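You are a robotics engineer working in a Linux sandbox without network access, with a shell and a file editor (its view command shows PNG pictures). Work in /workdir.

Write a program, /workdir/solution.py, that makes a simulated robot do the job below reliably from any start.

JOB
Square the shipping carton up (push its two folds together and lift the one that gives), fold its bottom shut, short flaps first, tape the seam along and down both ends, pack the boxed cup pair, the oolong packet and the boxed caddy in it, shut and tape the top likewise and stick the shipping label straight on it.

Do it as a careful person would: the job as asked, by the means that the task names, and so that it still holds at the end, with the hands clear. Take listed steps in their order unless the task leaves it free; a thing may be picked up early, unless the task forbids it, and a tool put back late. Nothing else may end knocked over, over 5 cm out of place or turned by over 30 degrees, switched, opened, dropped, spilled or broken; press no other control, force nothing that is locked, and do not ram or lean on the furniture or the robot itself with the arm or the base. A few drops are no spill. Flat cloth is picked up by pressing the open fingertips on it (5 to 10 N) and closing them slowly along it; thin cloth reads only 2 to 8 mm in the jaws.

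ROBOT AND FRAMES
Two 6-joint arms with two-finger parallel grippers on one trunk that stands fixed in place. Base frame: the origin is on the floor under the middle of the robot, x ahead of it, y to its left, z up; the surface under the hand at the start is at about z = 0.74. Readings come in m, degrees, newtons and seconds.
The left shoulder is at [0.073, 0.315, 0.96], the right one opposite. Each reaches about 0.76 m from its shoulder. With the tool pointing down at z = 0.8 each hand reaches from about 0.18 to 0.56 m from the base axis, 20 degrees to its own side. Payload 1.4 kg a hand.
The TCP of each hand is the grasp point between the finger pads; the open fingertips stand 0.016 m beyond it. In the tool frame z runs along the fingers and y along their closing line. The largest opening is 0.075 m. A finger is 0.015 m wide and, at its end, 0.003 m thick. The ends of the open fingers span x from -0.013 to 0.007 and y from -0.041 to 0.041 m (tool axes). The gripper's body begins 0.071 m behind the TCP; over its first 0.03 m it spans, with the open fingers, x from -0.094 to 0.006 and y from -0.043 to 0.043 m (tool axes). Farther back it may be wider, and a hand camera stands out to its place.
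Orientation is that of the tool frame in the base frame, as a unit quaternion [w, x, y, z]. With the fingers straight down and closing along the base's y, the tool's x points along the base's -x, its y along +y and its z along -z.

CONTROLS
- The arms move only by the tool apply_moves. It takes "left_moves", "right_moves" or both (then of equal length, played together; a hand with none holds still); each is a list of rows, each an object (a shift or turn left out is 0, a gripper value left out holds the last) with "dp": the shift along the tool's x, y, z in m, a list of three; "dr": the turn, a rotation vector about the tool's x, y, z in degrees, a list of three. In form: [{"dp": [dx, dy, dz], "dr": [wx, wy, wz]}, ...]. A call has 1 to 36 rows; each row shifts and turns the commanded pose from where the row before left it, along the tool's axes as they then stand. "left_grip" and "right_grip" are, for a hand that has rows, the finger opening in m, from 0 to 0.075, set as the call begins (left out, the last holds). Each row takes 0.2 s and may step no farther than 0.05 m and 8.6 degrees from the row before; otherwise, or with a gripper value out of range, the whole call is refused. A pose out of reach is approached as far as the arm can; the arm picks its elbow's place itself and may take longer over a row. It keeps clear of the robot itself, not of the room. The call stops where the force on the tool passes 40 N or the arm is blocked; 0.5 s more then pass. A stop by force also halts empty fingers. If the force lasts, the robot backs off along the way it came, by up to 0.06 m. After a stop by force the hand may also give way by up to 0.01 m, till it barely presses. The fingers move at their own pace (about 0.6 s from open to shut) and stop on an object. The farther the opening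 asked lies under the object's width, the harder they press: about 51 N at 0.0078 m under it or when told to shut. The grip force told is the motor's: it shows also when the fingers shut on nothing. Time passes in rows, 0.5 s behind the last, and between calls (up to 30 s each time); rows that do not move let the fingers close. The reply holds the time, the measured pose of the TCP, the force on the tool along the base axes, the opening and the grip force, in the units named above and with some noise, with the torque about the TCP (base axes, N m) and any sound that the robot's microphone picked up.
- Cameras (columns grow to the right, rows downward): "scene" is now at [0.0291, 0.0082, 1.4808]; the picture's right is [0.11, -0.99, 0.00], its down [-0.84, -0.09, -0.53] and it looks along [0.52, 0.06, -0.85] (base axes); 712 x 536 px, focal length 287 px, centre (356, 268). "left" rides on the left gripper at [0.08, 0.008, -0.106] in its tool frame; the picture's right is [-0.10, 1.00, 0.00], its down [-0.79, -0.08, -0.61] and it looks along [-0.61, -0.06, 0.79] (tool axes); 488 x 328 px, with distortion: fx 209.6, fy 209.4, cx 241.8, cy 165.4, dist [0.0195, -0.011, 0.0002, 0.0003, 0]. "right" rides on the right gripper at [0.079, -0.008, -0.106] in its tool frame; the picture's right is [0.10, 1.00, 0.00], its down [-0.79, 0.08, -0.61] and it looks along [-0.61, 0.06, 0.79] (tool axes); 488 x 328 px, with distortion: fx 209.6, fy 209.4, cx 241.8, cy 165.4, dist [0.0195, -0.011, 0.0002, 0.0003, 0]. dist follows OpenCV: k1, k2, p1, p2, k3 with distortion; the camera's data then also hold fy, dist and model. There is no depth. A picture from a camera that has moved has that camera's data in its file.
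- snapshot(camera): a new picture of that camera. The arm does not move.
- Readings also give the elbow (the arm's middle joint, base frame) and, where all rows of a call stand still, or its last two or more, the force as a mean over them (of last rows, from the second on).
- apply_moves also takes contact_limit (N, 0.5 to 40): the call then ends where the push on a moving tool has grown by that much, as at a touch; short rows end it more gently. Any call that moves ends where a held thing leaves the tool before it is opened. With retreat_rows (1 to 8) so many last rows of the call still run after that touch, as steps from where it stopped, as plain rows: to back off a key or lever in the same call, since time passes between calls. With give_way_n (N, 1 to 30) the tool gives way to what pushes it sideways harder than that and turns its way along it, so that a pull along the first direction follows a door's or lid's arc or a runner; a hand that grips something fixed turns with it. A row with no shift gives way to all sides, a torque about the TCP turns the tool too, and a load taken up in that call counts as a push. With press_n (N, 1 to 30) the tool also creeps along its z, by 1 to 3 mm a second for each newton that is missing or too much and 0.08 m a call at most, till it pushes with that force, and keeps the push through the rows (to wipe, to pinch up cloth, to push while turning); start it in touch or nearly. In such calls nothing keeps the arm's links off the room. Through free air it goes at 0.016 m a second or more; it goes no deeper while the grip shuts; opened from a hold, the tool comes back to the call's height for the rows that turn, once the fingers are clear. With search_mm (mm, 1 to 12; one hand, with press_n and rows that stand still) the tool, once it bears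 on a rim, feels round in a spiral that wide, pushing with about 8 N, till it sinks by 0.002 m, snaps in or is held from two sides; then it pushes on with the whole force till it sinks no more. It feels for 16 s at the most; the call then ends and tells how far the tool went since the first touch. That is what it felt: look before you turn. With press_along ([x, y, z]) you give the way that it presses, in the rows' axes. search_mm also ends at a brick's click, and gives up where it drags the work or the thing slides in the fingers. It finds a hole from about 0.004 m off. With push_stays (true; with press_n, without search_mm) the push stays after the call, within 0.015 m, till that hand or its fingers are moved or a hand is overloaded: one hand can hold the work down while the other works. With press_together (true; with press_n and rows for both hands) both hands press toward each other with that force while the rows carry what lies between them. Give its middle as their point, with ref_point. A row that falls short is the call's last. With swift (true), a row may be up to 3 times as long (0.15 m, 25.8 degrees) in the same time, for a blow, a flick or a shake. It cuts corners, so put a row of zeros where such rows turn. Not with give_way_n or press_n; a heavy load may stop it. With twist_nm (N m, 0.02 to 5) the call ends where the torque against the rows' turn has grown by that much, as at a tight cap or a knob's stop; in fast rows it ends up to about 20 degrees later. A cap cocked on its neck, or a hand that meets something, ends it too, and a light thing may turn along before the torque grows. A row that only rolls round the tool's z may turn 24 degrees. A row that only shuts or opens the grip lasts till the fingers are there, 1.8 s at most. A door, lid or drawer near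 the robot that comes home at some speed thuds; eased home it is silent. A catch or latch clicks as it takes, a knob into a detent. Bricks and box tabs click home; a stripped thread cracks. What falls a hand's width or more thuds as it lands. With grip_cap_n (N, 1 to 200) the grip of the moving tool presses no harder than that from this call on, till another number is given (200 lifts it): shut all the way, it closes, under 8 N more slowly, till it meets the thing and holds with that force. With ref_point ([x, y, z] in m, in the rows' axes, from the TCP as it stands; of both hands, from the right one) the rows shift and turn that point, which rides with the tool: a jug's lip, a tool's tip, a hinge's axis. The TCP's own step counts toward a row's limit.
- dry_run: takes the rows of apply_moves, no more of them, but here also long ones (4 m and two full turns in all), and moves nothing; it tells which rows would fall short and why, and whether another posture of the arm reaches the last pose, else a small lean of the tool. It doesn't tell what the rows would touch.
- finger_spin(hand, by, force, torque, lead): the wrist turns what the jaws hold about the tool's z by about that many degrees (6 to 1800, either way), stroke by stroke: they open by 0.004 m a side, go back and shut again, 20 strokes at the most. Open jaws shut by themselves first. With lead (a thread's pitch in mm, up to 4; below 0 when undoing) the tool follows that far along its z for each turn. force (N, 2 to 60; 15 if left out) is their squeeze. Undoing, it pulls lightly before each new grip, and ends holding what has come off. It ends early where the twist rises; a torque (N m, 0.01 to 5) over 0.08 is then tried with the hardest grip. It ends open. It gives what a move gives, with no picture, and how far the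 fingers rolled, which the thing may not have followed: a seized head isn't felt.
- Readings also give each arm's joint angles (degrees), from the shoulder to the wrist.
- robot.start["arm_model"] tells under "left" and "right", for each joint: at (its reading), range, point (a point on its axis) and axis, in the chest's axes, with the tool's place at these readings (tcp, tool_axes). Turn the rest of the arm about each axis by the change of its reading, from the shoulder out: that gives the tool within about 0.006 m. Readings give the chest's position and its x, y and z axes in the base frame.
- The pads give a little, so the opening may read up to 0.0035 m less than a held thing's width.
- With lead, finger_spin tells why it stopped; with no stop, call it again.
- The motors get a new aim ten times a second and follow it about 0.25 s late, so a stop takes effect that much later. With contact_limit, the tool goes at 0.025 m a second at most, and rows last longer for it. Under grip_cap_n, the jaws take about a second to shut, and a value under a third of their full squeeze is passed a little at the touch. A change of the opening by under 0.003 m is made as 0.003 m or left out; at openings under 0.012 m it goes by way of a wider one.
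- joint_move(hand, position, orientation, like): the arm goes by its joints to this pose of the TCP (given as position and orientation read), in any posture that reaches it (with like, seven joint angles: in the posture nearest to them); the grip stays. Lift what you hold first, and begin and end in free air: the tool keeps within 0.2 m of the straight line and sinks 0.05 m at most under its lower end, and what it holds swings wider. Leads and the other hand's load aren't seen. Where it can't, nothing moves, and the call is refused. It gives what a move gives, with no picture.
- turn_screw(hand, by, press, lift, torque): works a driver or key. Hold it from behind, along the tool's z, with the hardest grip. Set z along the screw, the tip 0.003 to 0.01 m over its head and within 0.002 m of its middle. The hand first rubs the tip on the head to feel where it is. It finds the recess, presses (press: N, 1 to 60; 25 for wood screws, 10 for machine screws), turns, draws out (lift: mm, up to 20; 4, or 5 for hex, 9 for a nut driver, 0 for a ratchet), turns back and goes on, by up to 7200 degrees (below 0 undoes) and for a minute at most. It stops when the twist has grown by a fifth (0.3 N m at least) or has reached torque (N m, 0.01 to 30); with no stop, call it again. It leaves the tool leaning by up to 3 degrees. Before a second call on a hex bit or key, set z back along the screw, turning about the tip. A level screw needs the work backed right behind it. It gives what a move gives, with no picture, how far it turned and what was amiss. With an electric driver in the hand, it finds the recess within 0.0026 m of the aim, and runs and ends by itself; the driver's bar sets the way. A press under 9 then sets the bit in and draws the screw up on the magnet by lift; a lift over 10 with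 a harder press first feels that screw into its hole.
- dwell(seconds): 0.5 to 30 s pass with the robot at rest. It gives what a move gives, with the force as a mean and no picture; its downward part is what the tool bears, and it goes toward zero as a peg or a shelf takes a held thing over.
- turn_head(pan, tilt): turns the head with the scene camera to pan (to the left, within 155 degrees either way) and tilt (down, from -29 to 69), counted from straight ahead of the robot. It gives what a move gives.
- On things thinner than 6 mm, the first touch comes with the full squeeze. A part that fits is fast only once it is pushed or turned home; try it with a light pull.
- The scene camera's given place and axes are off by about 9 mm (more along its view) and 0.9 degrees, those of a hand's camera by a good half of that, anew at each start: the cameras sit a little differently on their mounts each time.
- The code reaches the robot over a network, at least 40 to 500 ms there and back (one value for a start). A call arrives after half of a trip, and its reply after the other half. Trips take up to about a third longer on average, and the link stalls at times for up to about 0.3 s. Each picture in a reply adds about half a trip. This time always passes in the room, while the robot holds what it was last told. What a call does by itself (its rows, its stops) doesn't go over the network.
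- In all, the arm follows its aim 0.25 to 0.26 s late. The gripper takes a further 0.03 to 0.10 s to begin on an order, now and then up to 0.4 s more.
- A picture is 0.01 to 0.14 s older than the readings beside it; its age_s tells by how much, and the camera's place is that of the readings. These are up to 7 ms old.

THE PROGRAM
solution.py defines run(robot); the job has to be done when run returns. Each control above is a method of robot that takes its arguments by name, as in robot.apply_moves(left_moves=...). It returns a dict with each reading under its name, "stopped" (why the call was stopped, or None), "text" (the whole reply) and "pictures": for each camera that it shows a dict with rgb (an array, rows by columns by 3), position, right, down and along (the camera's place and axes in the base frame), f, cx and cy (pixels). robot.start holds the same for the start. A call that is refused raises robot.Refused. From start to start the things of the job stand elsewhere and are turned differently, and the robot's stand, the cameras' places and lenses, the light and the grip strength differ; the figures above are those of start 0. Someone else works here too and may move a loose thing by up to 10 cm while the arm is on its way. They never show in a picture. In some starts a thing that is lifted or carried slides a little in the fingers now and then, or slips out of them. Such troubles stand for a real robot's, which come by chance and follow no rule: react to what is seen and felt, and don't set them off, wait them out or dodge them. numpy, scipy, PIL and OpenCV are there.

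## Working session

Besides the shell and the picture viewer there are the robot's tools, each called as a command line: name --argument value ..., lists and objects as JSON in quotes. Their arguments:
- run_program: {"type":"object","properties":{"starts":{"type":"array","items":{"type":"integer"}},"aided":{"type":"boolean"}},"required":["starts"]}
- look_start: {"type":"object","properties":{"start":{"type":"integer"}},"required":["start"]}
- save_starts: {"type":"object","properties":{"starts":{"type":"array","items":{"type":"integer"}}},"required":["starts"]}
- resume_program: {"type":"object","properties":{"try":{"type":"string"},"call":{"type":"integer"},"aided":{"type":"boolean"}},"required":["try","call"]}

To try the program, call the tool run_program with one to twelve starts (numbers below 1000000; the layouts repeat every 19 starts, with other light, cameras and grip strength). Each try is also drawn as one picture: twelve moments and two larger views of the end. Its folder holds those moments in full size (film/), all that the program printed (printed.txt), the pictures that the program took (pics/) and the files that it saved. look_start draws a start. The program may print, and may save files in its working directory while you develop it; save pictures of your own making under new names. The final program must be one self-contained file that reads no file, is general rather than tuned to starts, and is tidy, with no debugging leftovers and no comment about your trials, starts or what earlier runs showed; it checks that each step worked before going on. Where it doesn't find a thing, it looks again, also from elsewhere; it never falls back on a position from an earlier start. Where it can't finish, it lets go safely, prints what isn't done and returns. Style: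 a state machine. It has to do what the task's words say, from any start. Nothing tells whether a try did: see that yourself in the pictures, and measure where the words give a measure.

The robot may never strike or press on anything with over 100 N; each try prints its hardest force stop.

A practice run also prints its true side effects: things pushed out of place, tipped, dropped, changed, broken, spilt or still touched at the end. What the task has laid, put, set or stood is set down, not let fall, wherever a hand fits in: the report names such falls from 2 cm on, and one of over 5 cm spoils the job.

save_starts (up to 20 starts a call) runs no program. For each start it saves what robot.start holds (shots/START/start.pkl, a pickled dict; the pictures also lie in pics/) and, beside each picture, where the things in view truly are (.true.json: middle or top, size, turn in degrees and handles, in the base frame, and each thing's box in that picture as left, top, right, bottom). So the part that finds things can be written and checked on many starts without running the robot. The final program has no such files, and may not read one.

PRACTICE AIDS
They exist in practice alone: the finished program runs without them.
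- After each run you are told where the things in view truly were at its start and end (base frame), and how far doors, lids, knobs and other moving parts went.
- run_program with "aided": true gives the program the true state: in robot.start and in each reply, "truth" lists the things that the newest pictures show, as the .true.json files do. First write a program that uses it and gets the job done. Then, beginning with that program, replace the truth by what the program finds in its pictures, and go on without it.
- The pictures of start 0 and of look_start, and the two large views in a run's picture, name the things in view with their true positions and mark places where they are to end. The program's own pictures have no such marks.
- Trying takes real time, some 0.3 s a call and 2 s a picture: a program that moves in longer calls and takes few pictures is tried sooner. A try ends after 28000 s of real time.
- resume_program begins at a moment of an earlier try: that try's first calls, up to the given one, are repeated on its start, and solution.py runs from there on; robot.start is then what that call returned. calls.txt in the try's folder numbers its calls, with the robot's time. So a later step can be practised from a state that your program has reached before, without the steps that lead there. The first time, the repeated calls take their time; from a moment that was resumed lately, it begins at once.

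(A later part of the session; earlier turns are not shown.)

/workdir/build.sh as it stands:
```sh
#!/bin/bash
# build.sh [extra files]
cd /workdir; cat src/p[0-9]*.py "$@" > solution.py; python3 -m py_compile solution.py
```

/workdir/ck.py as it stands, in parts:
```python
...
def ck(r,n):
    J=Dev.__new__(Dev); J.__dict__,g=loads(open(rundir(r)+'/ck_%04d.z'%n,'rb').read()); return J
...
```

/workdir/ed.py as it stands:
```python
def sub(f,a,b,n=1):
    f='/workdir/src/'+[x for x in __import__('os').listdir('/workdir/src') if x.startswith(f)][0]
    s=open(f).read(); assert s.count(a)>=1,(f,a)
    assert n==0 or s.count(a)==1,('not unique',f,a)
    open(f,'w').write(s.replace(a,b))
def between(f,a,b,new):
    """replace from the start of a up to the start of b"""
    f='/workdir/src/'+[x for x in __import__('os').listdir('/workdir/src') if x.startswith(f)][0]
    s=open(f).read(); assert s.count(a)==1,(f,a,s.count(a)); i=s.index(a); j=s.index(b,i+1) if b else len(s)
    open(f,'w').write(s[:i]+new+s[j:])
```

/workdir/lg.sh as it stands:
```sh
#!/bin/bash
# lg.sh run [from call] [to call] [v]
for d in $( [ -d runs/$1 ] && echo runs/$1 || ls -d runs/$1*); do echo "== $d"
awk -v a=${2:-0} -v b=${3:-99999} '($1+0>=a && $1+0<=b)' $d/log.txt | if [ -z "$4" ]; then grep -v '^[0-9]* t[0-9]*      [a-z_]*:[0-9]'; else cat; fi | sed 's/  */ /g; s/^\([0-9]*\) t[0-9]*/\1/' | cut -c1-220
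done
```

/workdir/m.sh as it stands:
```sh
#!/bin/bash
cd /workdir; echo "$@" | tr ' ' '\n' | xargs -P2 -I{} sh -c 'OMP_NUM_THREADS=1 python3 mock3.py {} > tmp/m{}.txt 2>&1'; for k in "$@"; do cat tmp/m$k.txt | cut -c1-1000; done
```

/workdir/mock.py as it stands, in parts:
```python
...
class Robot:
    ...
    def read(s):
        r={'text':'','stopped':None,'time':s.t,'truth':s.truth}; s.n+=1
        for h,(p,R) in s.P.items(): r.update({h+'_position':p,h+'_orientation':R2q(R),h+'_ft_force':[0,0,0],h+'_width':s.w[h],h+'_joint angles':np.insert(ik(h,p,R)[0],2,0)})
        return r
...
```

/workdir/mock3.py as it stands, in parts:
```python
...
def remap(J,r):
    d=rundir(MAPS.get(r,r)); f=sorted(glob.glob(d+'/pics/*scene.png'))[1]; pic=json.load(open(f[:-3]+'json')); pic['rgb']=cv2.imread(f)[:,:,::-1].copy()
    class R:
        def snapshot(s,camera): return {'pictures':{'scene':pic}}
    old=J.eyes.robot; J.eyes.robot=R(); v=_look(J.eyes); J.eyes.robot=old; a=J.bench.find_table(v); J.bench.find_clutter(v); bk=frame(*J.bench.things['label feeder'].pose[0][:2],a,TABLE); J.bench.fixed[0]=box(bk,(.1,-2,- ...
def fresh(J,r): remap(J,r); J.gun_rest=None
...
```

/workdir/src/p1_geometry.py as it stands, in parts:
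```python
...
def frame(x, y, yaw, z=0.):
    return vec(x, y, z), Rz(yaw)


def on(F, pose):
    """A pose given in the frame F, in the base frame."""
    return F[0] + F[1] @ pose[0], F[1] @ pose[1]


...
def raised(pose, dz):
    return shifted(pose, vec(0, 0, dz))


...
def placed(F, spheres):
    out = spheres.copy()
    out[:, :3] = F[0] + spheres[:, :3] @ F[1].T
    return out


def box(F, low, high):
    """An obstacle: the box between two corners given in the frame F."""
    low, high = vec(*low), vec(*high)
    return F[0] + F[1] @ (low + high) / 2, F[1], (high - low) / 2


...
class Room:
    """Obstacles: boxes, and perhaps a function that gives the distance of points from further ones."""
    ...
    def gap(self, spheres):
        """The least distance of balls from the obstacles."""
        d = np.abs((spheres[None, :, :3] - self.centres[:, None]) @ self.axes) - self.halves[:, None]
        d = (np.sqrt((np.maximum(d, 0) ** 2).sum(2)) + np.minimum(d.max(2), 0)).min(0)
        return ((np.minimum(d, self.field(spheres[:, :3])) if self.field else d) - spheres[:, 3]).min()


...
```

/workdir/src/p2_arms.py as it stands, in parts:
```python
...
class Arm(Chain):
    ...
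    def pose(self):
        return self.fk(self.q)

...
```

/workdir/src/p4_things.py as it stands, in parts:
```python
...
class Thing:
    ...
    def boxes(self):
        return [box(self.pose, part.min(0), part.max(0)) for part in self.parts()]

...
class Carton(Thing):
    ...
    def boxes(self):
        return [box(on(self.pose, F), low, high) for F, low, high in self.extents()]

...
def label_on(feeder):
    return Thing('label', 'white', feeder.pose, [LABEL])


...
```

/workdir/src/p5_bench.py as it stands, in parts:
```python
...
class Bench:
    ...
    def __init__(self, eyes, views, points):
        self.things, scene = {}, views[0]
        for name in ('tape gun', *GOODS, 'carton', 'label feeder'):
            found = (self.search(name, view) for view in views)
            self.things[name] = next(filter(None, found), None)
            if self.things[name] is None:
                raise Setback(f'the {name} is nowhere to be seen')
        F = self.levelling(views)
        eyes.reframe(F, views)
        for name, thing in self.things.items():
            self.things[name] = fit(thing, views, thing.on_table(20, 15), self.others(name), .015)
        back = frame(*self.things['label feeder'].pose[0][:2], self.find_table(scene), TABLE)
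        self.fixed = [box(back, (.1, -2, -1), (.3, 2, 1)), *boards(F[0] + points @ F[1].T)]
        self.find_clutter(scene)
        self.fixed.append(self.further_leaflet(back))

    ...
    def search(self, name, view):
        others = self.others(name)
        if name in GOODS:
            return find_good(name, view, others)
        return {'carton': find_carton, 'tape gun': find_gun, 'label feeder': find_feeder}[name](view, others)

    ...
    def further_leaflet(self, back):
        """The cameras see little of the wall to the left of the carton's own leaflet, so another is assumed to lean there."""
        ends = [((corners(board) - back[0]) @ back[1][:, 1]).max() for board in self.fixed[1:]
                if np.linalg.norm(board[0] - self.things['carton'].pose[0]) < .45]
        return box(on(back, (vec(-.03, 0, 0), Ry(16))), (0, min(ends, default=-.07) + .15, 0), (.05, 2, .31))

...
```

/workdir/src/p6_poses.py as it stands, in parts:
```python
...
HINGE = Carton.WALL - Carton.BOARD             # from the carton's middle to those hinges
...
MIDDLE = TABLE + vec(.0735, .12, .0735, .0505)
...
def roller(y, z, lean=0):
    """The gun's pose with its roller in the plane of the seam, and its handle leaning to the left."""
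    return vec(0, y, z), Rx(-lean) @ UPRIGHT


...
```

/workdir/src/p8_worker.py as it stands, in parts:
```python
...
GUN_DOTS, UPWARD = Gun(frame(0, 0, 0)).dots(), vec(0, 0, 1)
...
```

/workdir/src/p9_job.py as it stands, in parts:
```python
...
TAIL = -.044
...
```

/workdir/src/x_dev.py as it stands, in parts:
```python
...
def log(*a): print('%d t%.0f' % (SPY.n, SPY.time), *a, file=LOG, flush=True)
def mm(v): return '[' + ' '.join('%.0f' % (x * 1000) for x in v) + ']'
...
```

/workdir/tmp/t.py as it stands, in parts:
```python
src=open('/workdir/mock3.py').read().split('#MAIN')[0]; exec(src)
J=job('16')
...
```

```bash
cd /workdir; ./lg.sh 100 755 815 v | sed 's/l\[[^w]*w[0-9]* //' | cut -c1-130
```

```text
== runs/100_start89
755 tape_seam:2545/tape_top l[320 -99 851] e[-5 4 -1] [1 1 -1] F[-2 2 22] w38
757 see tape_seam:2549/tape_top m1.00 n106 moved [-0 -1 0] carton at [372 -152 790] 44 [89 90 85 88 87 90 90 87 89] | err [-1 1 0]
760 hold tape_seam:2550/tape_top m0.92 n167 w22 [1 -1 -2] [1 0 1] tape gun at [482 -262 835] -135 | err [-1 0 2] [-2 1 1] yaw -3 t
761 tape_seam:2557/tape_top r[492 -271 1000] e[1 0 14] [1 -2 1] F[-1 -0 -0] w22
762 tape_seam:2558/tape_top r[492 -271 999] e[1 -0 14] [0 -2 0] F[-4 -2 5] w22
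763 tape_seam:2560/tape_top r[485 -262 1000] e[7 -4 14] [-1 -4 -1] F[3 -2 -0] w22
764 >> tape_seam:2560/tape_top heard: rip, snap, rip
764 tape_seam:2560/tape_top r[475 -256 982] e[0 6 4] [0 -2 2] F[3 -3 1] w22
765 >> tape_seam:2560/tape_top heard: snap, rip
765 tape_seam:2560/tape_top r[471 -261 1002] e[-2 3 -5] [-0 -1 2] F[3 -3 -7] w22
766 tape_seam:2566/tape_top r[476 -262 1025] e[-0 -2 -9] [-1 1 -0] F[2 -2 -7] w22
767 tape_seam:2566/tape_top r[475 -253 1044] e[-1 1 -7] [0 1 0] F[0 -1 -4] w22
768 tape_seam:2566/tape_top r[463 -241 1051] e[0 -2 -7] [0 1 -0] F[2 -1 -3] w22
769 >> tape_seam:2566/tape_top heard: rip
769 tape_seam:2566/tape_top r[466 -240 1046] e[4 -1 -1] [1 1 -1] F[-2 -1 7] w22
770 >> tape_seam:2566/tape_top heard: rip
770 tape_seam:2566/tape_top r[433 -213 1048] e[5 -6 -0] [-1 -1 -2] F[2 -1 4] w22
771 >> tape_seam:2566/tape_top heard: rip, rip
771 tape_seam:2566/tape_top r[395 -175 1049] e[4 -5 -1] [-1 -1 -1] F[2 -1 5] w22
772 tape_seam:2567/tape_top r[395 -175 1050] e[4 -5 -0] [-1 -1 -1] F[2 -1 5] w22
773 tape_seam:2568/tape_top r[395 -176 1049] e[4 -5 -1] [-1 -1 -1] F[1 0 4] w22
774 tape_seam:2570/tape_top r[395 -176 1049] e[3 -5 -0] [-1 -1 -1] F[2 -0 4] w22
775 tape_seam:2571/tape_top r[395 -176 1049] e[3 -5 -0] [-1 -1 -1] F[3 -1 5] w22
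776 tape_seam:2573/tape_top r[395 -175 1049] e[3 -4 -0] [-1 -1 -1] F[2 0 4] w22
777 tape_seam:2573/tape_top r[395 -175 1049] e[3 -4 -0] [-1 -1 -1] F[3 -0 5] w22
778 >> tape_seam:2574/tape_top heard: rip
778 tape_seam:2574/tape_top r[336 -114 1048] e[1 -3 -1] [-1 -1 -1] F[2 1 4] w22
779 >> tape_seam:2574/tape_top heard: rip
779 tape_seam:2574/tape_top r[293 -62 1038] e[5 -2 -2] [-2 -2 -0] F[2 -0 6] w22
780 >> tape_seam:2574/tape_top heard: rip, rip
780 tape_seam:2574/tape_top r[241 -16 1012] e[3 -6 -9] [-5 -2 -1] F[1 -1 4] w22
781 tape_seam:2574/tape_top r[231 -2 1003] e[4 -11 -13] [-6 -2 -2] F[1 -2 3] w22
782 >> tape_seam:2574/tape_top heard: rip
782 tape_seam:2574/tape_top r[220 19 999] e[4 -8 -11] [-5 -1 -2] F[0 -3 -2] w22
783 tape_seam:2574/tape_top r[203 39 988] e[0 -2 -14] [-2 0 0] F[0 -2 -4] w22
784 tape_seam:2576/tape_top r[195 41 974] e[0 -2 -7] [-2 -0 -0] F[-0 1 -2] w22
785 >> tape_seam:2576/tape_top heard: rip
785 tape_seam:2576/tape_top r[201 31 969] e[-1 -2 -6] [-1 -0 -0] F[-5 3 -2] w22
786 >> tape_seam:2576/tape_top heard: rip
786 tape_seam:2576/tape_top r[202 30 959] e[1 -2 -4] [-1 -1 -0] F[-2 4 -2] w22
787 >> tape_seam:2579/tape_top heard: rip, snap, rip
787 tape_seam:2579/tape_top r[200 28 932] e[-1 -3 -5] [-1 -1 0] F[-3 4 -2] w22
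788 tape_seam:2583/tape_top r[217 11 957] e[-0 -3 1] [-0 -1 -1] F[-3 4 -5] w22
789 >> tape_seam:2583/tape_top heard: snap
789 tape_seam:2583/tape_top r[232 -4 971] e[-2 -1 1] [-0 -1 -0] F[-3 4 -3] w22
790 tape_seam:2586/tape_top r[210 20 965] e[1 -2 -9] [-2 -0 -0] F[0 -2 -4] w22
791 tape_seam:2588/tape_top l[416 -100 893] e[3 -0 2] [0 0 -0] F[0 1 -1] w0
792 tape_seam:2589/tape_top l[210 408 981] e[-3 0 1] [0 -0 0] F[1 0 1] w0
793 tape_seam:2590/tape_top r[241 -10 1078] e[0 0 -4] [-1 -0 -0] F[0 1 -6] w22
795 put:1926/tape_seam r[295 -301 797] e[-1 -2 -0] [-0 0 -0] F[-1 2 -3] w22
797 hold put:1927/tape_seam m0.71 n119 w22 [-1 1 1] [-0 0 -1] tape gun at [396 -471 801] -50 | err [-0 -0 3] [-1 -0 2] yaw 0 tilt 
798 put:1929/tape_seam r[292 -302 786] e[-2 -2 -1] [-0 0 -0] F[-0 0 -2] w22
799 put:1930/tape_seam r[297 -300 787] e[3 -0 1] [-0 -0 0] F[-1 -1 -3] w22
800 put:1931/tape_seam r[295 -301 768] e[1 -1 2] [-1 -0 0] F[-1 -1 1] w22
801 put:1933/tape_seam r[296 -299 765] e[1 1 -1] [-0 -0 0] F[0 -0 1] w52
802 put:1934/tape_seam r[295 -298 830] e[1 1 3] [0 -1 0] F[-1 -0 -2] w52
804 see put:1937/tape_seam m0.79 n156 moved [5 2 0] tape gun at [397 -470 769] -50 | err [-0 2 0] [0 2 0] yaw 1 tilt 0
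805 watch:1792/check_tape r[378 -238 922] e[-1 -0 -1] [-0 1 -0] F[-1 0 0] w52
808 see check_tape:2599/tape_seam m0.97 n380 moved [1 -1 0] carton at [373 -153 790] 44 [90 90 85 88 87 90 90 91 92] | err [-1 -0 
808 tape ###################
808 tape #########
808 tape #
809 watch:1792/check_tape r[377 -258 899] e[-3 -1 -2] [-0 1 -0] F[-1 0 1] w52
812 see check_tape:2599/tape_seam m0.88 n812 moved [1 0 0] carton at [373 -152 790] 45 [90 90 85 88 87 86 87 90 90] | err [-0 -0 0
812 tape ###################
812 tape #########
812 tape #########
814 prepare:2088/label r[186 -408 986] e[-2 -0 3] [-1 -1 -1] F[0 -1 0] w52
814 CHECK label 3 prepare:2088/label
814 END
```

```bash
cd /workdir; sed -n '/^def find_feeder/,$p' src/p4*; grep -n "^LABEL\|^FEEDER" src/*; cat src/p7* | sed -n 1,125p
```

```text
def find_feeder(view, others):
    """Looks for a white label on a dark top."""
    dark = top_view(view, tinted(view, 'dark') * ~view.hidden, TABLE + LABEL_HEIGHT)
    white = top_view(view, tinted(view, 'white') * ~view.hidden, TABLE + LABEL_HEIGHT)
    best = -1, None
    for yaw in range(-60, 61, 10):
        x, y = np.tensordot(Rz(yaw)[:2, :2].T, np.mgrid[-22:23, -22:23] * CELL, 1)
        label = (abs(x) < .045) & (abs(y) < .027)
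        top = (x > -.02) & (x < .088) & (abs(y) < .056) & ((x > .055) | (abs(y) > .035))
        score = np.minimum(cv2.filter2D(dark, -1, top / top.sum()), cv2.filter2D(white, -1, label / label.sum()) + .15)
        if score.max() > best[0]:
            place = MAP_CORNER + CELL * vec(*np.unravel_index(score.argmax(), score.shape))
            best = score.max(), frame(*place, yaw, TABLE + LABEL_HEIGHT)
    return best_of([Thing('label feeder', 'dark', best[1], [FEEDER])], [view], others, .3) if best[0] > .75 else None


def label_on(feeder):
    return Thing('label', 'white', feeder.pose, [LABEL])


def find_near(variants, views, others, need=.45):
    """Looks for a thing that may have been moved along the table, and may have one of several shapes."""
    view = views[0]
    worth = (2 * tinted(view, variants[0].tint) - 1) * ~view.hidden * ~view.cover([s for other in others for s in other.solids()])
    guesses, shifts = [], np.arange(-.125, .13, .025)
    for variant in variants:
        place, R = variant.pose
        solids = [s - place for s in variant.solids()]
        moves = [(place + (x, y, 0), Rz(turn)) for x in shifts for y in shifts for turn in (-40, -20, 0, 20, 40)]
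        moves.sort(key=lambda m: -worth[view.cover([m[0] + s @ m[1].T for s in solids])].sum())
        guesses += [variant.at((p, turn @ R)) for p, turn in moves[:3]]
    return best_of(guesses, views, others, need)
src/p4_things.py:385:LABEL_HEIGHT = .075
src/p4_things.py:386:FEEDER, LABEL = cuboid((-.017, -.06, -LABEL_HEIGHT), (.092, .06, 0)), cuboid((-.05, -.031, 0), (.05, .031, .0003))
src/p6_poses.py:138:LABEL_X = -.036

# ---------------------------------------------------------------- planning
# A plan is judged by its needs.  Each is a dict of poses by hand that the arms must take at once, a thing that their
# links must then keep clear of, an array of balls that must be free, a number, or further needs with a room of their
# own.  Its ease is 0 if it only just works and 1 if it has good margins.

EASIEST = 1.3
SITES = [(x, y) for x in np.arange(.3, .56, .015) for y in np.arange(-.2, .19, .015)]


def carton_pose(site, turns):
    return on(raised(site, MIDDLE[turns]), (np.zeros(3), Ry(90 * turns - 90)))


def packing_grips(good):
    """The grips that leave room for the hand inside the carton."""
    return [from_above(good, turn, *PACKING[good.name][3:], .005) for turn in good.grip_turns]


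def plain_grips(thing, awkward=True):
    """Grips by which a thing can be moved over the table, each with a cost.  Awkward ones are askew or off its middle."""
    if thing.name == 'tape gun':
        roll, finger = Room(thing.at(BASE).boxes()[:3]), FINGER + (0, .025, 0, 0)
        grips = [(.004 * abs(tilt - 15) + 2 * abs(along + .22) + 25 * rise, (vec(along, .033, rise - .006), pointing(0, tilt)))
                 for tilt in range(-10, 36, 5) for along in (-.24, -.228, -.21) for rise in (0, .005)]
        return [(cost, grip) for cost, grip in grips if roll.gap(placed(grip, finger)) > 0]
    return [(.004 * abs(tilt) + .025 * abs(skew) + .6 * abs(aside), from_above(thing, turn + skew, tilt, aside * thing.half[0]))
            for tilt in range(-18, 55, 9) for turn in thing.grip_turns for skew in (0, -12, 12)[:1 + 2 * awkward]
            for aside in (0, -.45, .45)[:1 + 2 * awkward]]


class Planner:
    """Chooses places and poses that the arms reach well and without touching anything."""

    def __init__(self, eyes, bench):
        self.arms, self.eyes, self.bench = eyes.arms, eyes, bench
        self.movable = set(GOODS)              # the goods that a plan may count on moving aside

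    def work_room(self, *without):
        return self.bench.room('carton', *self.movable, *without)

    def moment(self, poses, room, width, work):
        """The ease of poses that the arms take at once, and the balls that cover the arms then."""
        ease, groups = 9, []
        for h, pose in poses.items():
            q, margin = self.arms[h].ik(pose)
            if margin < 0:
                return margin / 6, []
            groups.append(np.vstack(self.arms[h].ball_groups(q, width)))
            ease = min(ease, margin / 6, room.gap(groups[-1]) / .02, BODY.gap(groups[-1][5:]) / .012)
            if work:
                ease = min(ease, work.gap(groups[-1][:11]) / .01)
        if len(groups) == 2:
            ease = min(ease, ball_gap(groups[0][:11], groups[1]) / .015, ball_gap(groups[0], groups[1][:11]) / .015)
        return ease, groups

    def judge(self, needs, room, width=.03, floor=-9):
        """The ease of a plan (or of as much of it as shows it to be below floor), and the space that it takes."""
        least, space, work = EASIEST, [], None
        for need in needs:
            if isinstance(need, Thing):
                work = Room(need.boxes())
                continue
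            if isinstance(need, dict):
                (ease, balls), work = self.moment(need, room, width, work), None
            elif isinstance(need, np.ndarray):
                ease, balls = min(room.gap(need), BODY.gap(need)) / .015, [need]
                ease -= ease < 0
            elif isinstance(need, tuple):
                ease, *balls = self.judge(*need, width, floor)
            else:
                ease, balls = need, []
            least, space = min(least, ease, .7 + .3 * ease), space + balls
            if least <= floor:
                break
        return least, np.vstack(space or [np.zeros((0, 4))])

    def choose(self, options, needs, room, width=.03, penalty=None):
        """The best of the options (cost, choice), and its ease."""
        best = -9, None, -9
        for cost, choice in sorted(options, key=lambda option: option[0]):
            if EASIEST - cost <= best[0]:
                break
            floor = best[0] + cost
            ease, space = self.judge(needs(choice), room, width, floor)
            if ease > floor and (worth := ease - cost - (penalty(space) if penalty else 0)) > best[0]:
                best = worth, choice, ease
        return best[1:]

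    def footing(self, points):
        """How safely points lie over the table."""
        return self.bench.inside[cells(points)].min() / .02

    def in_the_way(self, space):
        """The goods on the table that lie in some space."""
        return [name for name in GOODS if name in self.movable and self.bench.things[name]
                and Room(self.bench.things[name].boxes()).gap(space) < .02]

    def site(self, needs, here, yaws, room=None):
        """The best place for the carton: near where it is, with a heading early in yaws, and with few goods to move."""
        options = [(.1 + .03 * k + .7 * math.hypot(x - here[0][0], y - here[0][1]), frame(x, y, yaw))
                   for k, yaw in enumerate(yaws) for x, y in SITES]
        return self.choose(options, needs, room or self.work_room(), penalty=lambda space: .1 * len(self.in_the_way(space)))

    def grip(self, hand, name, grips, *places, room=None):
        """The best of some grips (cost, grip) on a thing where it lies and at further places."""
        pose = self.bench.things[name].pose

        def needs(grip):
            yield from ({hand: raised(on(F, grip), lift)} for F in (pose, *places) for lift in (0, .06))
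            for turn in (-4, 4) * (name in GOODS):
                yield .2 + self.arms[hand].ik(raised(on(on(pose, frame(0, 0, turn)), grip), .06))[1] / 8

        return self.choose(grips, needs, room or self.bench.room(name), .075 if name in GOODS else .05)

    def plain_grip(self, hand, name, *places):
        """A grip by which a thing can be moved, and its ease; if need be, one for which the carton has to make way."""
        grips = plain_grips(self.bench.things[name])
        grip, ease = self.grip(hand, name, grips, *places)
        return (grip, ease) if ease > .2 else self.grip(hand, name, grips, *places, room=self.bench.room(name, 'carton'))

    def packing_grip(self, name, room=None):
        return self.grip('left', name, [(0, grip) for grip in packing_grips(self.bench.things[name])], room=room)

    def inner_grip(self, name, contents):
```

```bash
cd /workdir; ./build.sh src/x_dev.py; cat > tmp/g.py <<'EOF'
exec(open('/workdir/ck.py').read())
for d in sorted(glob.glob('runs/092*')+glob.glob('runs/099*')):
    r=d[5:]; n=min(int(f[-6:-2]) for f in glob.glob(d+'/ck_*.z')); J=ck(r,n); fd=J.bench.things['label feeder']; out=''
    for l in open(d+'/log.txt'):
        m=re.search(r'see tape_seam:\d+/tape_(\w+) .*carton at \[ *(-?\d+) +(-?\d+) +(\d+)\] +(-?\d+)',l)
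        if m:
            site=frame(int(m[2])/1e3,int(m[3])/1e3,int(m[5])); deck=raised(site,MIDDLE[1 if m[1]=='bottom' else 3]+HINGE)
            g=[]
            for R in (Room(fd.boxes()),Room([box(fd.pose,(-.05,-.031,-.004),(0,.031,.002))])):
                g.append(min(R.gap(placed(on(deck,roller(*p)),GUN_DOTS)) for p in ((-.132,TAIL,0),(-.15,0,3),(-.1145,TAIL,0))))
            out+=' | %s %s %s %s feeder %.0f label %.0f'%(m[1],m[2],m[3],m[5],g[0]*1e3,g[1]*1e3)
    print(r,'L%d'%(int(r.split('start')[1])%19),mm(fd.pose[0]),round(fd.yaw),out)
print(GUN_DOTS[:,3].max())
EOF
python3 tmp/g.py; sed -n '/^class Thing/,/^class /p' src/p4* | sed -n 1,60p
```

```text
092_start76 L0 [629 -317 815] 3  | bottom 419 -79 54 feeder 103 label 107 | top 405 -0 53 feeder 118 label 139
092_start77 L1 [663 -379 815] 1 
092_start78 L2 [618 -334 815] 0  | bottom 418 -67 54 feeder 117 label 128 | top 402 -6 53 feeder 125 label 147
092_start79 L3 [580 -197 815] -3  | bottom 406 -22 59 feeder 49 label 47 | top 405 -37 53 feeder 17 label 8 | top 405 -37 53 feeder 17 label 8
092_start80 L4 [727 -332 815] 0  | bottom 509 -108 53 feeder 103 label 97 | top 509 -124 55 feeder 46 label 44
092_start81 L5 [681 -287 815] 1  | bottom 463 -35 59 feeder 119 label 127
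092_start82 L6 [567 -423 815] 0  | bottom 376 -138 45 feeder 122 label 130 | top 373 -167 44 feeder 58 label 61
092_start84 L8 [570 -274 815] 2  | bottom 420 -79 54 feeder 41 label 58 | bottom 423 -79 53 feeder 40 label 56 | top 404 -80 49 feeder 22 label 27
092_start85 L9 [612 -425 815] -1  | bottom 385 -138 53 feeder 138 label 146 | top 387 -96 45 feeder 122 label 132
092_start86 L10 [677 -344 815] 0 
092_start87 L11 [562 -341 815] 2  | bottom 389 -81 50 feeder 95 label 112 | top 389 -94 45 feeder 41 label 54
092_start88 L12 [514 -434 815] 0  | bottom 372 -166 44 feeder 86 label 107
099_start100 L5 [681 -285 815] 0  | bottom 463 -34 58 feeder 119 label 125 | top 449 -49 54 feeder 69 label 68
099_start89 L13 [543 -269 815] 0  | bottom 387 -143 50 feeder 33 label 31 | top 372 -152 44 feeder 12 label -3
099_start90 L14 [562 -239 815] 1  | bottom 403 -23 55 feeder 59 label 78 | top 403 -50 50 feeder 18 label 24
099_start91 L15 [621 -228 815] 1  | bottom 420 -53 59 feeder 64 label 56 | top 431 -53 54 feeder 29 label 21
099_start92 L16 [524 -318 815] -4  | bottom 389 -139 43 feeder 35 label 33 | top 387 -127 51 feeder 10 label 26
099_start93 L17 [573 -331 815] 0  | bottom 404 -80 49 feeder 87 label 100 | top 405 -112 50 feeder 34 label 42
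099_start94 L18 [581 -331 815] -1  | bottom 387 -113 54 feeder 81 label 82 | top 388 -125 50 feeder 35 label 35
099_start95 L0 [628 -318 815] 2  | bottom 417 -83 55 feeder 102 label 106
099_start96 L1 [665 -379 815] 1  | bottom 433 -85 55 feeder 145 label 156 | top 432 -140 50 feeder 70 label 66
099_start97 L2 [619 -336 815] 0  | bottom 405 -50 54 feeder 133 label 146 | top 448 -110 53 feeder 36 label 53
099_start98 L3 [577 -196 815] -3  | bottom 405 -64 53 feeder 35 label 32 | top 404 -21 54 feeder 18 label 16
099_start99 L4 [724 -335 815] 0  | bottom 492 -130 55 feeder 103 label 93 | top 478 -109 55 feeder 73 label 66
0.0
class Thing:
    """Convex solids of one colour, with a pose and perhaps some angles that give their shape."""

    def __init__(self, name, tint, pose, parts=(), shape=()):
        self.name, self.tint, self.pose, self.fixed_parts, self.shape = name, tint, pose, parts, vec(*shape)

    def parts(self):
        return self.fixed_parts

    def solids(self):
        return [self.pose[0] + part @ self.pose[1].T for part in self.parts()]

    def boxes(self):
        return [box(self.pose, part.min(0), part.max(0)) for part in self.parts()]

    def dots(self):
        """Points spread over it, as balls of no size in its own frame."""
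        grids = [middle + vec(*itertools.product(*[np.linspace(-h, h, 1 + math.ceil(h / .02)) if h > .003 else (0,)
                                                   for h in half])) @ axes.T for middle, axes, half in self.at(BASE).boxes()]
        return np.pad(np.vstack(grids), ((0, 0), (0, 1)))

    def at(self, pose, shape=None):
        other = copy.copy(self)
        other.pose, other.shape = pose, self.shape if shape is None else vec(*shape)
        return other

    def varied(self, x):
        return self.at(nudged(self.pose, x), self.shape + x[6:])

    @property
    def yaw(self):
        return wrap(heading(self.pose[1][:, 1]) - 90)

    def play(self):
        """How far each angle of its shape may be off."""
        return ()

    def variants(self):
        """The shapes that it may have if a step has gone wrong."""
        return [self]

    def on_table(self, shift, turn):
        """The spread (mm and degrees) of a thing that can only slide and turn on the table."""
        up = np.round(abs(self.pose[1][2]))
        return np.r_[shift * (1 - up), turn * up, self.play()]


def outline(view, solids, blocked):
    """Points on the visible outline: weights of the solids' corners, and outward directions in the picture."""
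    points = np.vstack(solids)
    pixels, near = view.pixels(points).astype(np.float32), view.depth(points) < .03
    mixes, normals, first, unit_rows = [], [], 0, np.eye(len(points))
    for solid in solids:
        hull = first + cv2.convexHull(pixels[first:first + len(solid)], returnPoints=False)[:, 0]
        first += len(solid)
        for i, j in zip(hull, np.roll(hull, -1)):
            along = pixels[j] - pixels[i]
            length = np.linalg.norm(along)
            if length > 2 and not near[i] and not near[j]:
                n = int(min(30, 1 + length / 4))
```

```bash
cd /workdir; cat > tmp/e.py <<'EOF'
from ed import *
sub('p5',"        self.fixed.append(self.further_leaflet(back))","        self.fixed += [self.further_leaflet(back), *label_on(self.things['label feeder']).boxes()]")
s=open('mock3.py').read()
s=s.replace("J.bench.fixed.append(J.bench.further_leaflet(bk))","J.bench.fixed+=[J.bench.further_leaflet(bk),*label_on(J.bench.things['label feeder']).boxes()]")
open('mock3.py','w').write(s)
EOF
PYTHONPATH=. python3 tmp/e.py; sed -n 1,92p mock3.py | cut -c1-260
```

```text
exec(open('/workdir/load.py').read())
__name__='__main__'
import json, traceback, io, zlib, time
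G_=globals()
class Up(pickle.Unpickler):
    def persistent_load(s,n): return G_.get(n)
MAPS=dict(l.split() for l in open('/workdir/maps.txt'))
def rundir(r): return sorted(glob.glob('/workdir/runs/'+r))[0]
def load_ck(r):
    r,_,n=MAPS.get(r,r).partition('@'); f=rundir(r)+'/ck_%04d.z'%int(n) if n else sorted(glob.glob(rundir(r)+'/ck_*'))[0]
    return Up(io.BytesIO(zlib.decompress(open(f,'rb').read()))).load()[0]
class Mock:
    class Refused(Exception): pass
    def __init__(s,J):
        s.job=J; s.r={'text':'','stopped':None,'time':0}; s.calls=s.pics=0
        for h in HANDS: s.r[h+'_joint angles']=list(np.insert(J.arms[h].read,2,0)); s.r[h+'_width']=J.arms[h].width
    def joint_move(s,**k): return dict(s.r)
    def apply_moves(s,**k):
        s.calls+=1; n=set(); J=s.job
        for h in HANDS:
            rows=k.get(h+'_moves')
            if h+'_grip' in k: assert rows and 0<=k[h+'_grip']<=.075; s.r[h+'_width']=k[h+'_grip'] if k[h+'_grip'] or 'grip_cap_n' not in k else .05 if h=='left' else .022
            if not rows: continue
            n.add(len(rows)); assert 0<len(rows)<=36; a=J.arms[h]
            for r in rows: assert np.linalg.norm(r['dp'])<=.05 and np.linalg.norm(r['dr'])<=8.6
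            q=a.ik(a.aim)[0]; s.r[h+'_joint angles']=list(np.insert(q-a.error(q),2,0))
        assert len(n)==1; s.r['time']+=.2*n.pop()+.8
        return dict(s.r)
    def dwell(s,seconds): s.r['time']+=seconds; s.calls+=1; return dict(s.r)
V=int(os.environ.get('V',0))
def explain(J,needs,room=None,width=.03):
    room=room or J.bench.room('carton',*GOODS); out=[]; work=None
    for k,nd in enumerate(needs):
        if isinstance(nd,Thing): work=Room(nd.boxes()); continue
        if isinstance(nd,tuple): nn=list(nd[0]); out.append((J.plan.judge(nn,nd[1])[0],'%d(%s)'%(k,explain(J,nn,nd[1])))); continue
        if isinstance(nd,dict):
            Bs={}
            for h,p in nd.items():
                q,m=J.arms[h].ik(p); B=Bs[h]=np.vstack(J.arms[h].ball_groups(q,width)); G=[room.gap(b[None]) for b in B]; i=np.argmin(G); GB=[BODY.gap(b[None]) for b in B[5:]]
                out+=[(m/6,'%d%s joint%d'%(k,h[0],np.argmin(np.minimum(q-J.arms[h].limits[:,0],J.arms[h].limits[:,1]-q))+1)),(G[i]/.02,'%d%s ball%d@%s'%(k,h[0],i,np.round(B[i,:3]*100).astype(int))),(min(GB)/.012,'%d%s body%d'%(k,h[0],5+np.argmin(GB)))]
                if work: out.append((work.gap(B[:11])/.01,'%d%s work'%(k,h[0])))
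            if len(Bs)==2: out.append((min(ball_gap(Bs['left'][:11],Bs['right']),ball_gap(Bs['left'],Bs['right'][:11]))/.015,'%d arms'%k))
            work=None
        elif isinstance(nd,np.ndarray): out+=[(room.gap(nd)/.015,'%d balls'%k),(BODY.gap(nd)/.015,'%d ballsbody'%k)]
        else: out.append((nd,'%d num'%k))
    return ', '.join('%s %.1f'%(b,a) for a,b in sorted(out)[:3])
class MJ(Job):
    def views(s,*h): s.arms.robot.pics+=1+len(h); return []
    def see(s,*a): return True
    def check_hold(s,*a): s.views(*a)
    def give_up(s): pass
    def back_off(s,t):
        if str(t)=='moved': s.setbacks.clear(); return
        s.log.append('FAIL '+str(sys.exc_info()[1])+' '+'/'.join(f.name for f in traceback.extract_tb(sys.exc_info()[2])[1:]))
    def check_tape(s): s.watch(s.deck()[0],35,100); s.carton.taped+=1
    def prepare(s,needs,*a,**k):
        super().prepare(needs,*a,**k); e=s.plan.judge(needs(s.site),s.bench.room('carton',*GOODS))[0]
        s.log.append('%s(%d,%d,%d)%.1f'%(needs.__name__[:2],*np.round(s.site[0][:2]*100),round(s.carton.yaw),e))
        if e<V/10: s.log.append('{'+explain(s,needs(s.site))+'}')
        if 0: s.frames.append((s.log[-1],copy.copy(s.bench),dict(s.bench.things)))
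    def drag(s,name,k): s.log.append('[drag %s]'%name[-3:]); r=super().drag(name,k); s.log.append('' if r else 'NODRAG'); return r
    def fallen_in(s,name): return False
    def aim_label(s): s.travel({'right': on(s.deck(), laying(35, z=.03))}); return s.deck()
    def fold_top(s): return 'done' if s.victim is not None else super().fold_top()
    def approach(s,name,*a):
        if name==s.victim:
            s.victim=''; g=s.bench.things[name]; room=s.bench.room(name)
            for _ in range(200):
                d=Rz(s.rng.uniform(0,360))@(s.rng.uniform(.05,.1),0,0); F=shifted(g.pose,d); B=placed(F,g.dots())
                if room.gap(B)>.006 and s.plan.footing(B)>0 and BODY.gap(B)>0: s.bench.things[name]=g.at(F); s.log.append('<<%s to %d,%d>>'%(name[-3:],*np.round(F[0][:2]*100))); break
            s.travel(a[0]()) if 0 else 0; raise Mishap('moved')
        super().approach(name,*a)
    def slide(s,site): s.log.append('>'); super().slide(site)
    def carry(s,hand,name,grip,place,*a): s.log.append('[%s%s]'%(name[-3:],'' if name in GOODS else ' %d,%d,%d'%(*np.round(place[0][:2]*100),round(heading(place[1][:,0]))))); super().carry(hand,name,grip,place,*a)
_look=Eyes.look; Eyes.look=lambda s,*a:None
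def overlap(t,*a): return (1,1) if t.name in GOODS else (0,0)
Carton.near_side=lambda *a:None
def fit(t,*a): t.match=1; return t
_play=Arms.play
def play(s,paths,*a,**k):
    J=s.robot.job
    name=[f.name for f in traceback.extract_stack() if f.name not in('go','move','play','stay','settle','<module>','run','travel','park','<lambda>')][-1]
    if J.victim is not None: return _play(s,paths,*a,**k)
    room=J.bench.room('carton'); cr=Room(J.carton.boxes())
    for i in range(0,len(next(iter(paths.values()))),2):
        Q={h:s[h].ik(paths[h][i] if h in paths else s[h].aim) for h in HANDS}; B={h:s[h].balls(Q[h][0]) for h in HANDS}
        for h in paths:
            for what,g in(('room',room.gap(B[h] if name not in('take','put','pack_good','drag') else B[h][:18])),('body',BODY.gap(B[h][5:])),('arm',ball_gap(B[h],B[OTHER[h]])),('joint',Q[h][1]/1000),('carton',1 if name=='roll' else cr.gap(B[h] if name in('take
                key=(J.state[:6],name[:8],h[0],what)
                if g<-.001: J.hits[key]=min(J.hits.get(key,0),round(g*1000))
    return _play(s,paths,*a,**k)
Arms.play=play
```

```bash
cd /workdir; ./build.sh; ./m.sh 0 1 2 3 4 5 6 8 9 10 11 12 13 14 15 16 17 18 2>&1 | cut -c1-520
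```

```text
0 [gun 42,-42,-50] [air] [ket] > sq(41,10,16)1.1 <l(38,17,16)1.3 fo(41,10,8)1.3 > ta(44,-8,55)1.1 FAIL the tape does not stick tape_bottom/tape_seam | 183 calls 16s 
1 [gun 38,-47,-57] [air] [ket] [ddy] > [ket] sq(47,4,0)1.1 <l(47,11,0)1.1 fo(47,6,0)1.3 > ta(44,-8,55)1.1 FAIL the tape does not stick tape_bottom/tape_seam | 210 calls 18s 
2 [gun 42,-42,-50] [air] [ket] > [ket] sq(41,9,8)0.8 [ket] > <l(39,12,0)1.3 fo(39,10,8)1.3 > ta(42,-6,55)1.1 FAIL the tape does not stick tape_bottom/tape_seam | 223 calls 17s 
3 [gun 41,-37,-64] [air] [ket] > [ket] sq(38,12,8)0.8 <l(36,19,8)1.1 fo(39,10,8)1.2 [gun 46,-35,-43] > ta(41,-2,60)0.6 FAIL the tape does not stick tape_bottom/tape_seam | 210 calls 87s 
4 [gun 44,-41,-50] [air] [ket] > sq(44,10,8)1.0 <l(42,17,8)1.1 fo(45,7,0)1.3 > ta(48,-9,55)1.1 FAIL the tape does not stick tape_bottom/tape_seam | 183 calls 14s 
5 [gun 46,-37,-43] [air] [ket] > [ket] sq(45,12,0)1.0 <l(45,19,0)1.0 fo(42,10,8)1.3 > ta(45,-3,60)1.1 FAIL the tape does not stick tape_bottom/tape_seam | 196 calls 16s 
6 [gun 29,-54,-71] [air] [ket] [ddy] > [ddy] sq(36,0,8)0.3 [ket] > <l(36,6,0)1.2 fo(36,6,0)1.3 > ta(38,-15,45)0.7 FAIL the tape does not stick tape_bottom/tape_seam | 235 calls 78s 
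8 [gun 41,-41,-50] [air] [ket] [ddy] > [ddy] sq(38,12,8)1.1 <l(36,19,8)1.1 fo(36,9,8)1.3 > ta(41,-6,55)1.1 FAIL the tape does not stick tape_bottom/tape_seam | 210 calls 13s 
9 [gun 35,-53,-64] [air] [ket] [ddy] > [ket] sq(44,0,0)1.2 [ket] <l(44,7,0)1.1 fo(44,7,0)1.3 > ta(41,-5,55)1.0 FAIL the tape does not stick tape_bottom/tape_seam | 222 calls 14s 
10 [gun 42,-45,-50] [air] [ket] > [ket] sq(47,7,0)1.2 [ket] <l(47,14,0)1.1 fo(47,6,0)1.3 > ta(45,-9,55)1.1 FAIL the tape does not stick tape_bottom/tape_seam | 210 calls 15s 
11 [gun 41,-44,-50] [air] [ddy] > [air] [ddy] sq(39,7,8)1.0 <l(38,14,8)1.1 fo(39,7,0)1.3 > ta(41,-9,50)1.1 FAIL the tape does not stick tape_bottom/tape_seam | 208 calls 12s 
12 [gun 35,-57,-71] [ket] [ddy] [drag air]  [air] > [air] [drag ket]  [ket] sq(34,0,0)1.0 [air] <l(34,7,0)1.1 fo(34,6,0)1.3 [gun 35,-55,-64] > ta(36,-18,55)0.6 FAIL the tape does not stick tape_bottom/tape_seam | 267 calls 69s square/take/r/body:-11 square/put/r/body:-9
13 [gun 39,-47,-50] [air] [ddy] [drag ket]  [ket] > [ket] sq(33,3,0)0.6 <l(33,10,0)1.3 fo(34,6,0)1.3 > ta(39,-12,55)1.1 FAIL the tape does not stick tape_bottom/tape_seam | 219 calls 28s square/take/r/body:-2 square/put/r/body:-1
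14 [gun 43,-37,-36] [air] [ket] > sq(38,13,8)1.0 <l(36,20,8)0.9 fo(36,10,8)1.3 [gun 44,-32,-36] > ta(41,-3,55)0.8 FAIL the tape does not stick tape_bottom/tape_seam | 196 calls 31s 
15 [gun 46,-35,-43] [air] [ket] > [ket] sq(41,13,8)0.7 [ket] <l(39,20,8)1.2 fo(36,10,8)1.2 > ta(41,0,60)1.0 FAIL the tape does not stick tape_bottom/tape_seam | 210 calls 33s 
16 [gun 39,-48,-50] [air] [ket] [ddy] > [ket] sq(33,1,0)0.5 <l(33,8,0)1.3 fo(34,0,0)1.3 > ta(39,-12,50)1.0 FAIL the tape does not stick tape_bottom/tape_seam | 209 calls 33s square/take/r/body:-2
17 [gun 41,-44,-50] [air] [ket] [ddy] > [ket] [drag air]  [air] sq(39,9,8)1.0 [ket] <l(38,16,8)0.9 fo(41,7,0)1.3 > ta(41,-9,55)1.1 FAIL the tape does not stick tape_bottom/tape_seam | 245 calls 15s 
18 [gun 41,-44,-50] [air] [ddy] > sq(38,9,8)0.9 > <l(36,13,0)1.3 fo(36,6,0)1.3 > ta(39,-9,60)1.0 FAIL the tape does not stick tape_bottom/tape_seam | 196 calls 13s 
```

```bash
cd /workdir; sed -i "s/s.r={'text':'',/s.r={'text':'heard: rip snap',/" mock3.py; ./m.sh 0 1 2 3 4 5 6 8 9 10 11 12 13 14 15 16 17 18 2>&1 | sed 's/ .*> ta(\([^)]*\))\([-0-9.]*\)\(.*> ta(\)/ ta(\1)\2\3/' | cut -c1-420
```

```text
0 ta(44,-8,55)1.1 > <l(48,-8,10)1.3 <l(48,4,10)1.3 [air] pa(36,13,-10)1.0 pa(36,13,-10)0.9 pa(36,13,-10)0.3 [ddy] pa(36,13,-10)1.0 > fo(42,12,8)1.3 > ta(44,-8,55)1.1 > la(44,-6,5)1.3 [gun 57,-32,4] | 500 calls 31s label/peel_lab/r/room:-1
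1 ta(44,-8,55)1.1 > <l(47,-8,10)1.3 <l(51,0,0)1.3 > pa(41,13,-20)1.0 pa(41,13,-20)0.3 [ket] pa(41,13,-20)1.1 pa(41,13,-20)0.3 [drag ddy] NODRAG [ddy] pa(41,13,-20)1.1 > fo(44,7,0)1.3 > ta(44,-14,50)1.1 > la(41,-11,5)1.3 [gun 61,-38,0] | 540 calls 34s label/peel_lab/r/room:-1
2 ta(42,-6,55)1.1 > <l(45,7,0)1.3 <l(44,10,0)1.3 pa(44,10,0)0.1 [air] > pa(41,13,-10)1.0 pa(41,13,-10)1.0 pa(41,13,-10)0.3 [ddy] pa(41,13,-10)1.0 > fo(42,13,8)1.3 > ta(42,-9,55)1.1 > la(42,-6,5)1.3 [gun 55,-35,-1] | 550 calls 34s label/peel_lab/r/room:-1
3 ta(41,-2,60)0.6 > <l(39,13,0)1.3 <l(42,16,0)1.3 pa(41,16,0)0.3 [air] pa(41,16,0)0.9 pa(41,16,0)0.9 pa(41,16,0)0.3 [ddy] pa(41,16,0)0.9 > fo(41,18,16)1.3 > ta(41,-3,60)1.0 > la(39,4,5)1.3 [gun 51,-21,-2] | 527 calls 102s label/peel_lab/r/room:-1
4 ta(48,-9,55)1.1 > <l(54,-8,0)1.3 <l(56,-8,0)1.3 > pa(45,19,-10)1.0 pa(45,19,-10)0.3 [ket] pa(45,19,-10)1.0 pa(45,19,-10)0.3 [ddy] pa(45,19,-10)1.0 > fo(47,13,8)1.3 > ta(48,-9,55)1.1 > la(48,-2,5)1.3 [gun 66,-29,0] | 509 calls 29s label/peel_lab/r/room:-1
5 ta(45,-3,60)1.1 > <l(51,-3,10)1.3 <l(56,7,0)1.3 pa(41,16,-10)0.9 pa(41,16,-10)0.9 pa(41,16,-10)0.3 [drag ddy]  [ddy] pa(41,16,-10)0.9 > fo(44,12,8)1.3 > ta(45,-5,55)1.1 > la(45,-2,5)1.3 [gun 62,-29,-1] | 505 calls 29s label/peel_lab/r/room:-1
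6 ta(38,-15,45)0.7 > <l(33,0,0)1.3 [ket] [ket] <l(36,3,0)1.3 [air] [ket] pa(39,9,-10)0.5 > pa(39,6,-20)0.7 > pa(38,10,-10)1.0 > fo(41,13,8)1.1 > ta(38,-18,45)1.0 > la(34,-12,5)1.3 [gun 51,-45,3] | 600 calls 168s pack/approach/l/room:-3 pack/close_in/l/room:-3 label/peel_lab/r/room:-1
8 ta(41,-6,55)1.1 > <l(38,9,0)1.3 <l(39,12,0)1.3 pa(38,12,-10)0.8 pa(38,12,-10)0.3 [ket] > pa(39,15,-10)1.0 pa(39,15,-10)1.0 > fo(41,10,16)1.3 > ta(39,-9,45)1.0 > la(39,-3,5)1.3 [gun 52,-29,0] | 523 calls 29s label/peel_lab/r/room:-1
9 ta(41,-5,55)1.0 > <l(41,-3,0)1.3 <l(42,-5,10)1.3 [ket] pa(39,6,-20)1.0 pa(39,6,-20)1.0 pa(39,6,-20)1.0 > fo(44,4,8)1.3 > ta(39,-9,45)1.1 > la(39,-9,5)1.3 [gun 56,-41,3] | 523 calls 27s label/peel_lab/r/room:-1
10 ta(45,-9,55)1.1 > <l(53,-12,0)1.3 <l(54,-3,0)1.3 [air] pa(39,13,0)0.6 pa(39,13,0)0.8 pa(39,13,0)0.3 [ddy] pa(39,13,0)0.8 > fo(42,12,8)1.3 > ta(45,-5,55)1.1 > la(45,-5,5)1.3 [gun 62,-35,-1] | 526 calls 30s pack/approach/l/room:-2 pack/close_in/l/room:-2 pack/roll/l/room:-2 label/peel_lab/r/room:-1
11 ta(41,-9,50)1.1 > <l(41,6,0)1.3 <l(41,9,0)1.3 pa(39,9,-20)1.0 pa(39,9,-20)0.3 [ket] pa(39,9,-20)1.0 pa(39,9,-20)1.0 > fo(42,10,8)1.3 > ta(41,-12,45)1.1 > la(41,-2,5)1.3 [gun 51,-28,1] | 510 calls 26s label/peel_lab/r/room:-1
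12 ta(36,-18,55)0.6 > <l(34,-3,0)1.3 <l(36,-3,10)1.3 [air] [ddy] [ket] > pa(34,4,-30)1.0 pa(34,4,-30)0.4 pa(34,4,-30)1.0 > fo(39,10,8)0.8 > ta(38,-20,45)1.0 > la(34,-14,5)1.3 [gun 46,-44,0] | 610 calls 150s square/take/r/body:-11 square/put/r/body:-9 pack/approach/l/room:-3 pack/close_in/l/room:-3 label/peel_lab/r/room:-1 tidy/put/r/body:-11
13 ta(39,-12,55)1.1 > <l(33,4,0)1.3 <l(38,6,0)1.3 pa(36,9,-10)1.0 pa(36,9,-10)1.0 pa(36,9,-10)0.5 > fo(39,6,16)1.0 > ta(38,-8,45)0.2 > la(36,-6,5)1.3 [gun 47,-32,2] | 506 calls 75s square/take/r/body:-2 square/put/r/body:-1 label/peel_lab/r/room:-1 tidy/put/r/body:-2
14 ta(41,-3,55)0.8 > <l(34,13,0)1.3 <l(38,19,10)1.3 pa(38,18,0)0.4 pa(38,18,0)1.0 pa(38,18,0)0.3 [ddy] pa(38,18,0)1.0 > fo(41,16,16)1.3 > ta(41,-3,50)1.1 > la(41,3,5)1.3 [gun 51,-23,1] | 499 calls 51s label/peel_lab/r/room:-1
15 ta(41,0,60)1.0 > <l(39,13,0)1.3 [air] <l(44,18,0)1.3 pa(44,15,-10)0.9 pa(44,15,-10)1.0 pa(44,15,-10)0.7 > fo(42,13,8)1.3 > ta(42,-3,55)1.1 > la(42,3,5)1.3 [gun 56,-23,2] | 514 calls 51s label/peel_lab/r/room:-1
16 ta(39,-12,50)1.0 > <l(33,3,0)1.3 <l(38,4,10)1.3 > pa(38,9,-10)0.3 [air] pa(38,9,-10)1.0 pa(38,9,-10)0.3 [ket] pa(38,9,-10)1.0 pa(38,9,-10)0.3 [ddy] pa(38,9,-10)1.0 > fo(38,16,16)0.6 > ta(38,-14,45)0.6 > la(34,-9,5)1.3 [gun 47,-35,-1] | 553 calls 101s square/take/r/body:-2 label/peel_lab/r/room:-1 tidy/put/r/body:-2
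17 ta(41,-9,55)1.1 > <l(41,6,0)1.3 [ket] <l(41,9,0)1.3 > pa(41,9,-10)0.3 [air] > pa(39,12,-10)1.0 pa(39,12,-10)1.0 pa(39,12,-10)0.4 > fo(42,13,16)1.3 > ta(41,-11,55)1.0 > la(41,-8,5)1.3 [gun 51,-34,0] | 583 calls 35s label/peel_lab/r/room:-1
18 ta(39,-9,60)1.0 > <l(39,6,0)1.3 <l(39,9,0)1.3 > pa(39,9,-10)0.3 [drag air] NODRAG [air] pa(39,9,-10)0.9 pa(39,9,-10)0.3 [ket] pa(39,9,-10)0.9 pa(39,9,-10)0.9 > fo(42,12,8)1.3 > ta(39,-12,50)1.0 > la(39,-5,5)1.3 [gun 52,-30,2] | 527 calls 31s label/peel_lab/r/room:-1
```

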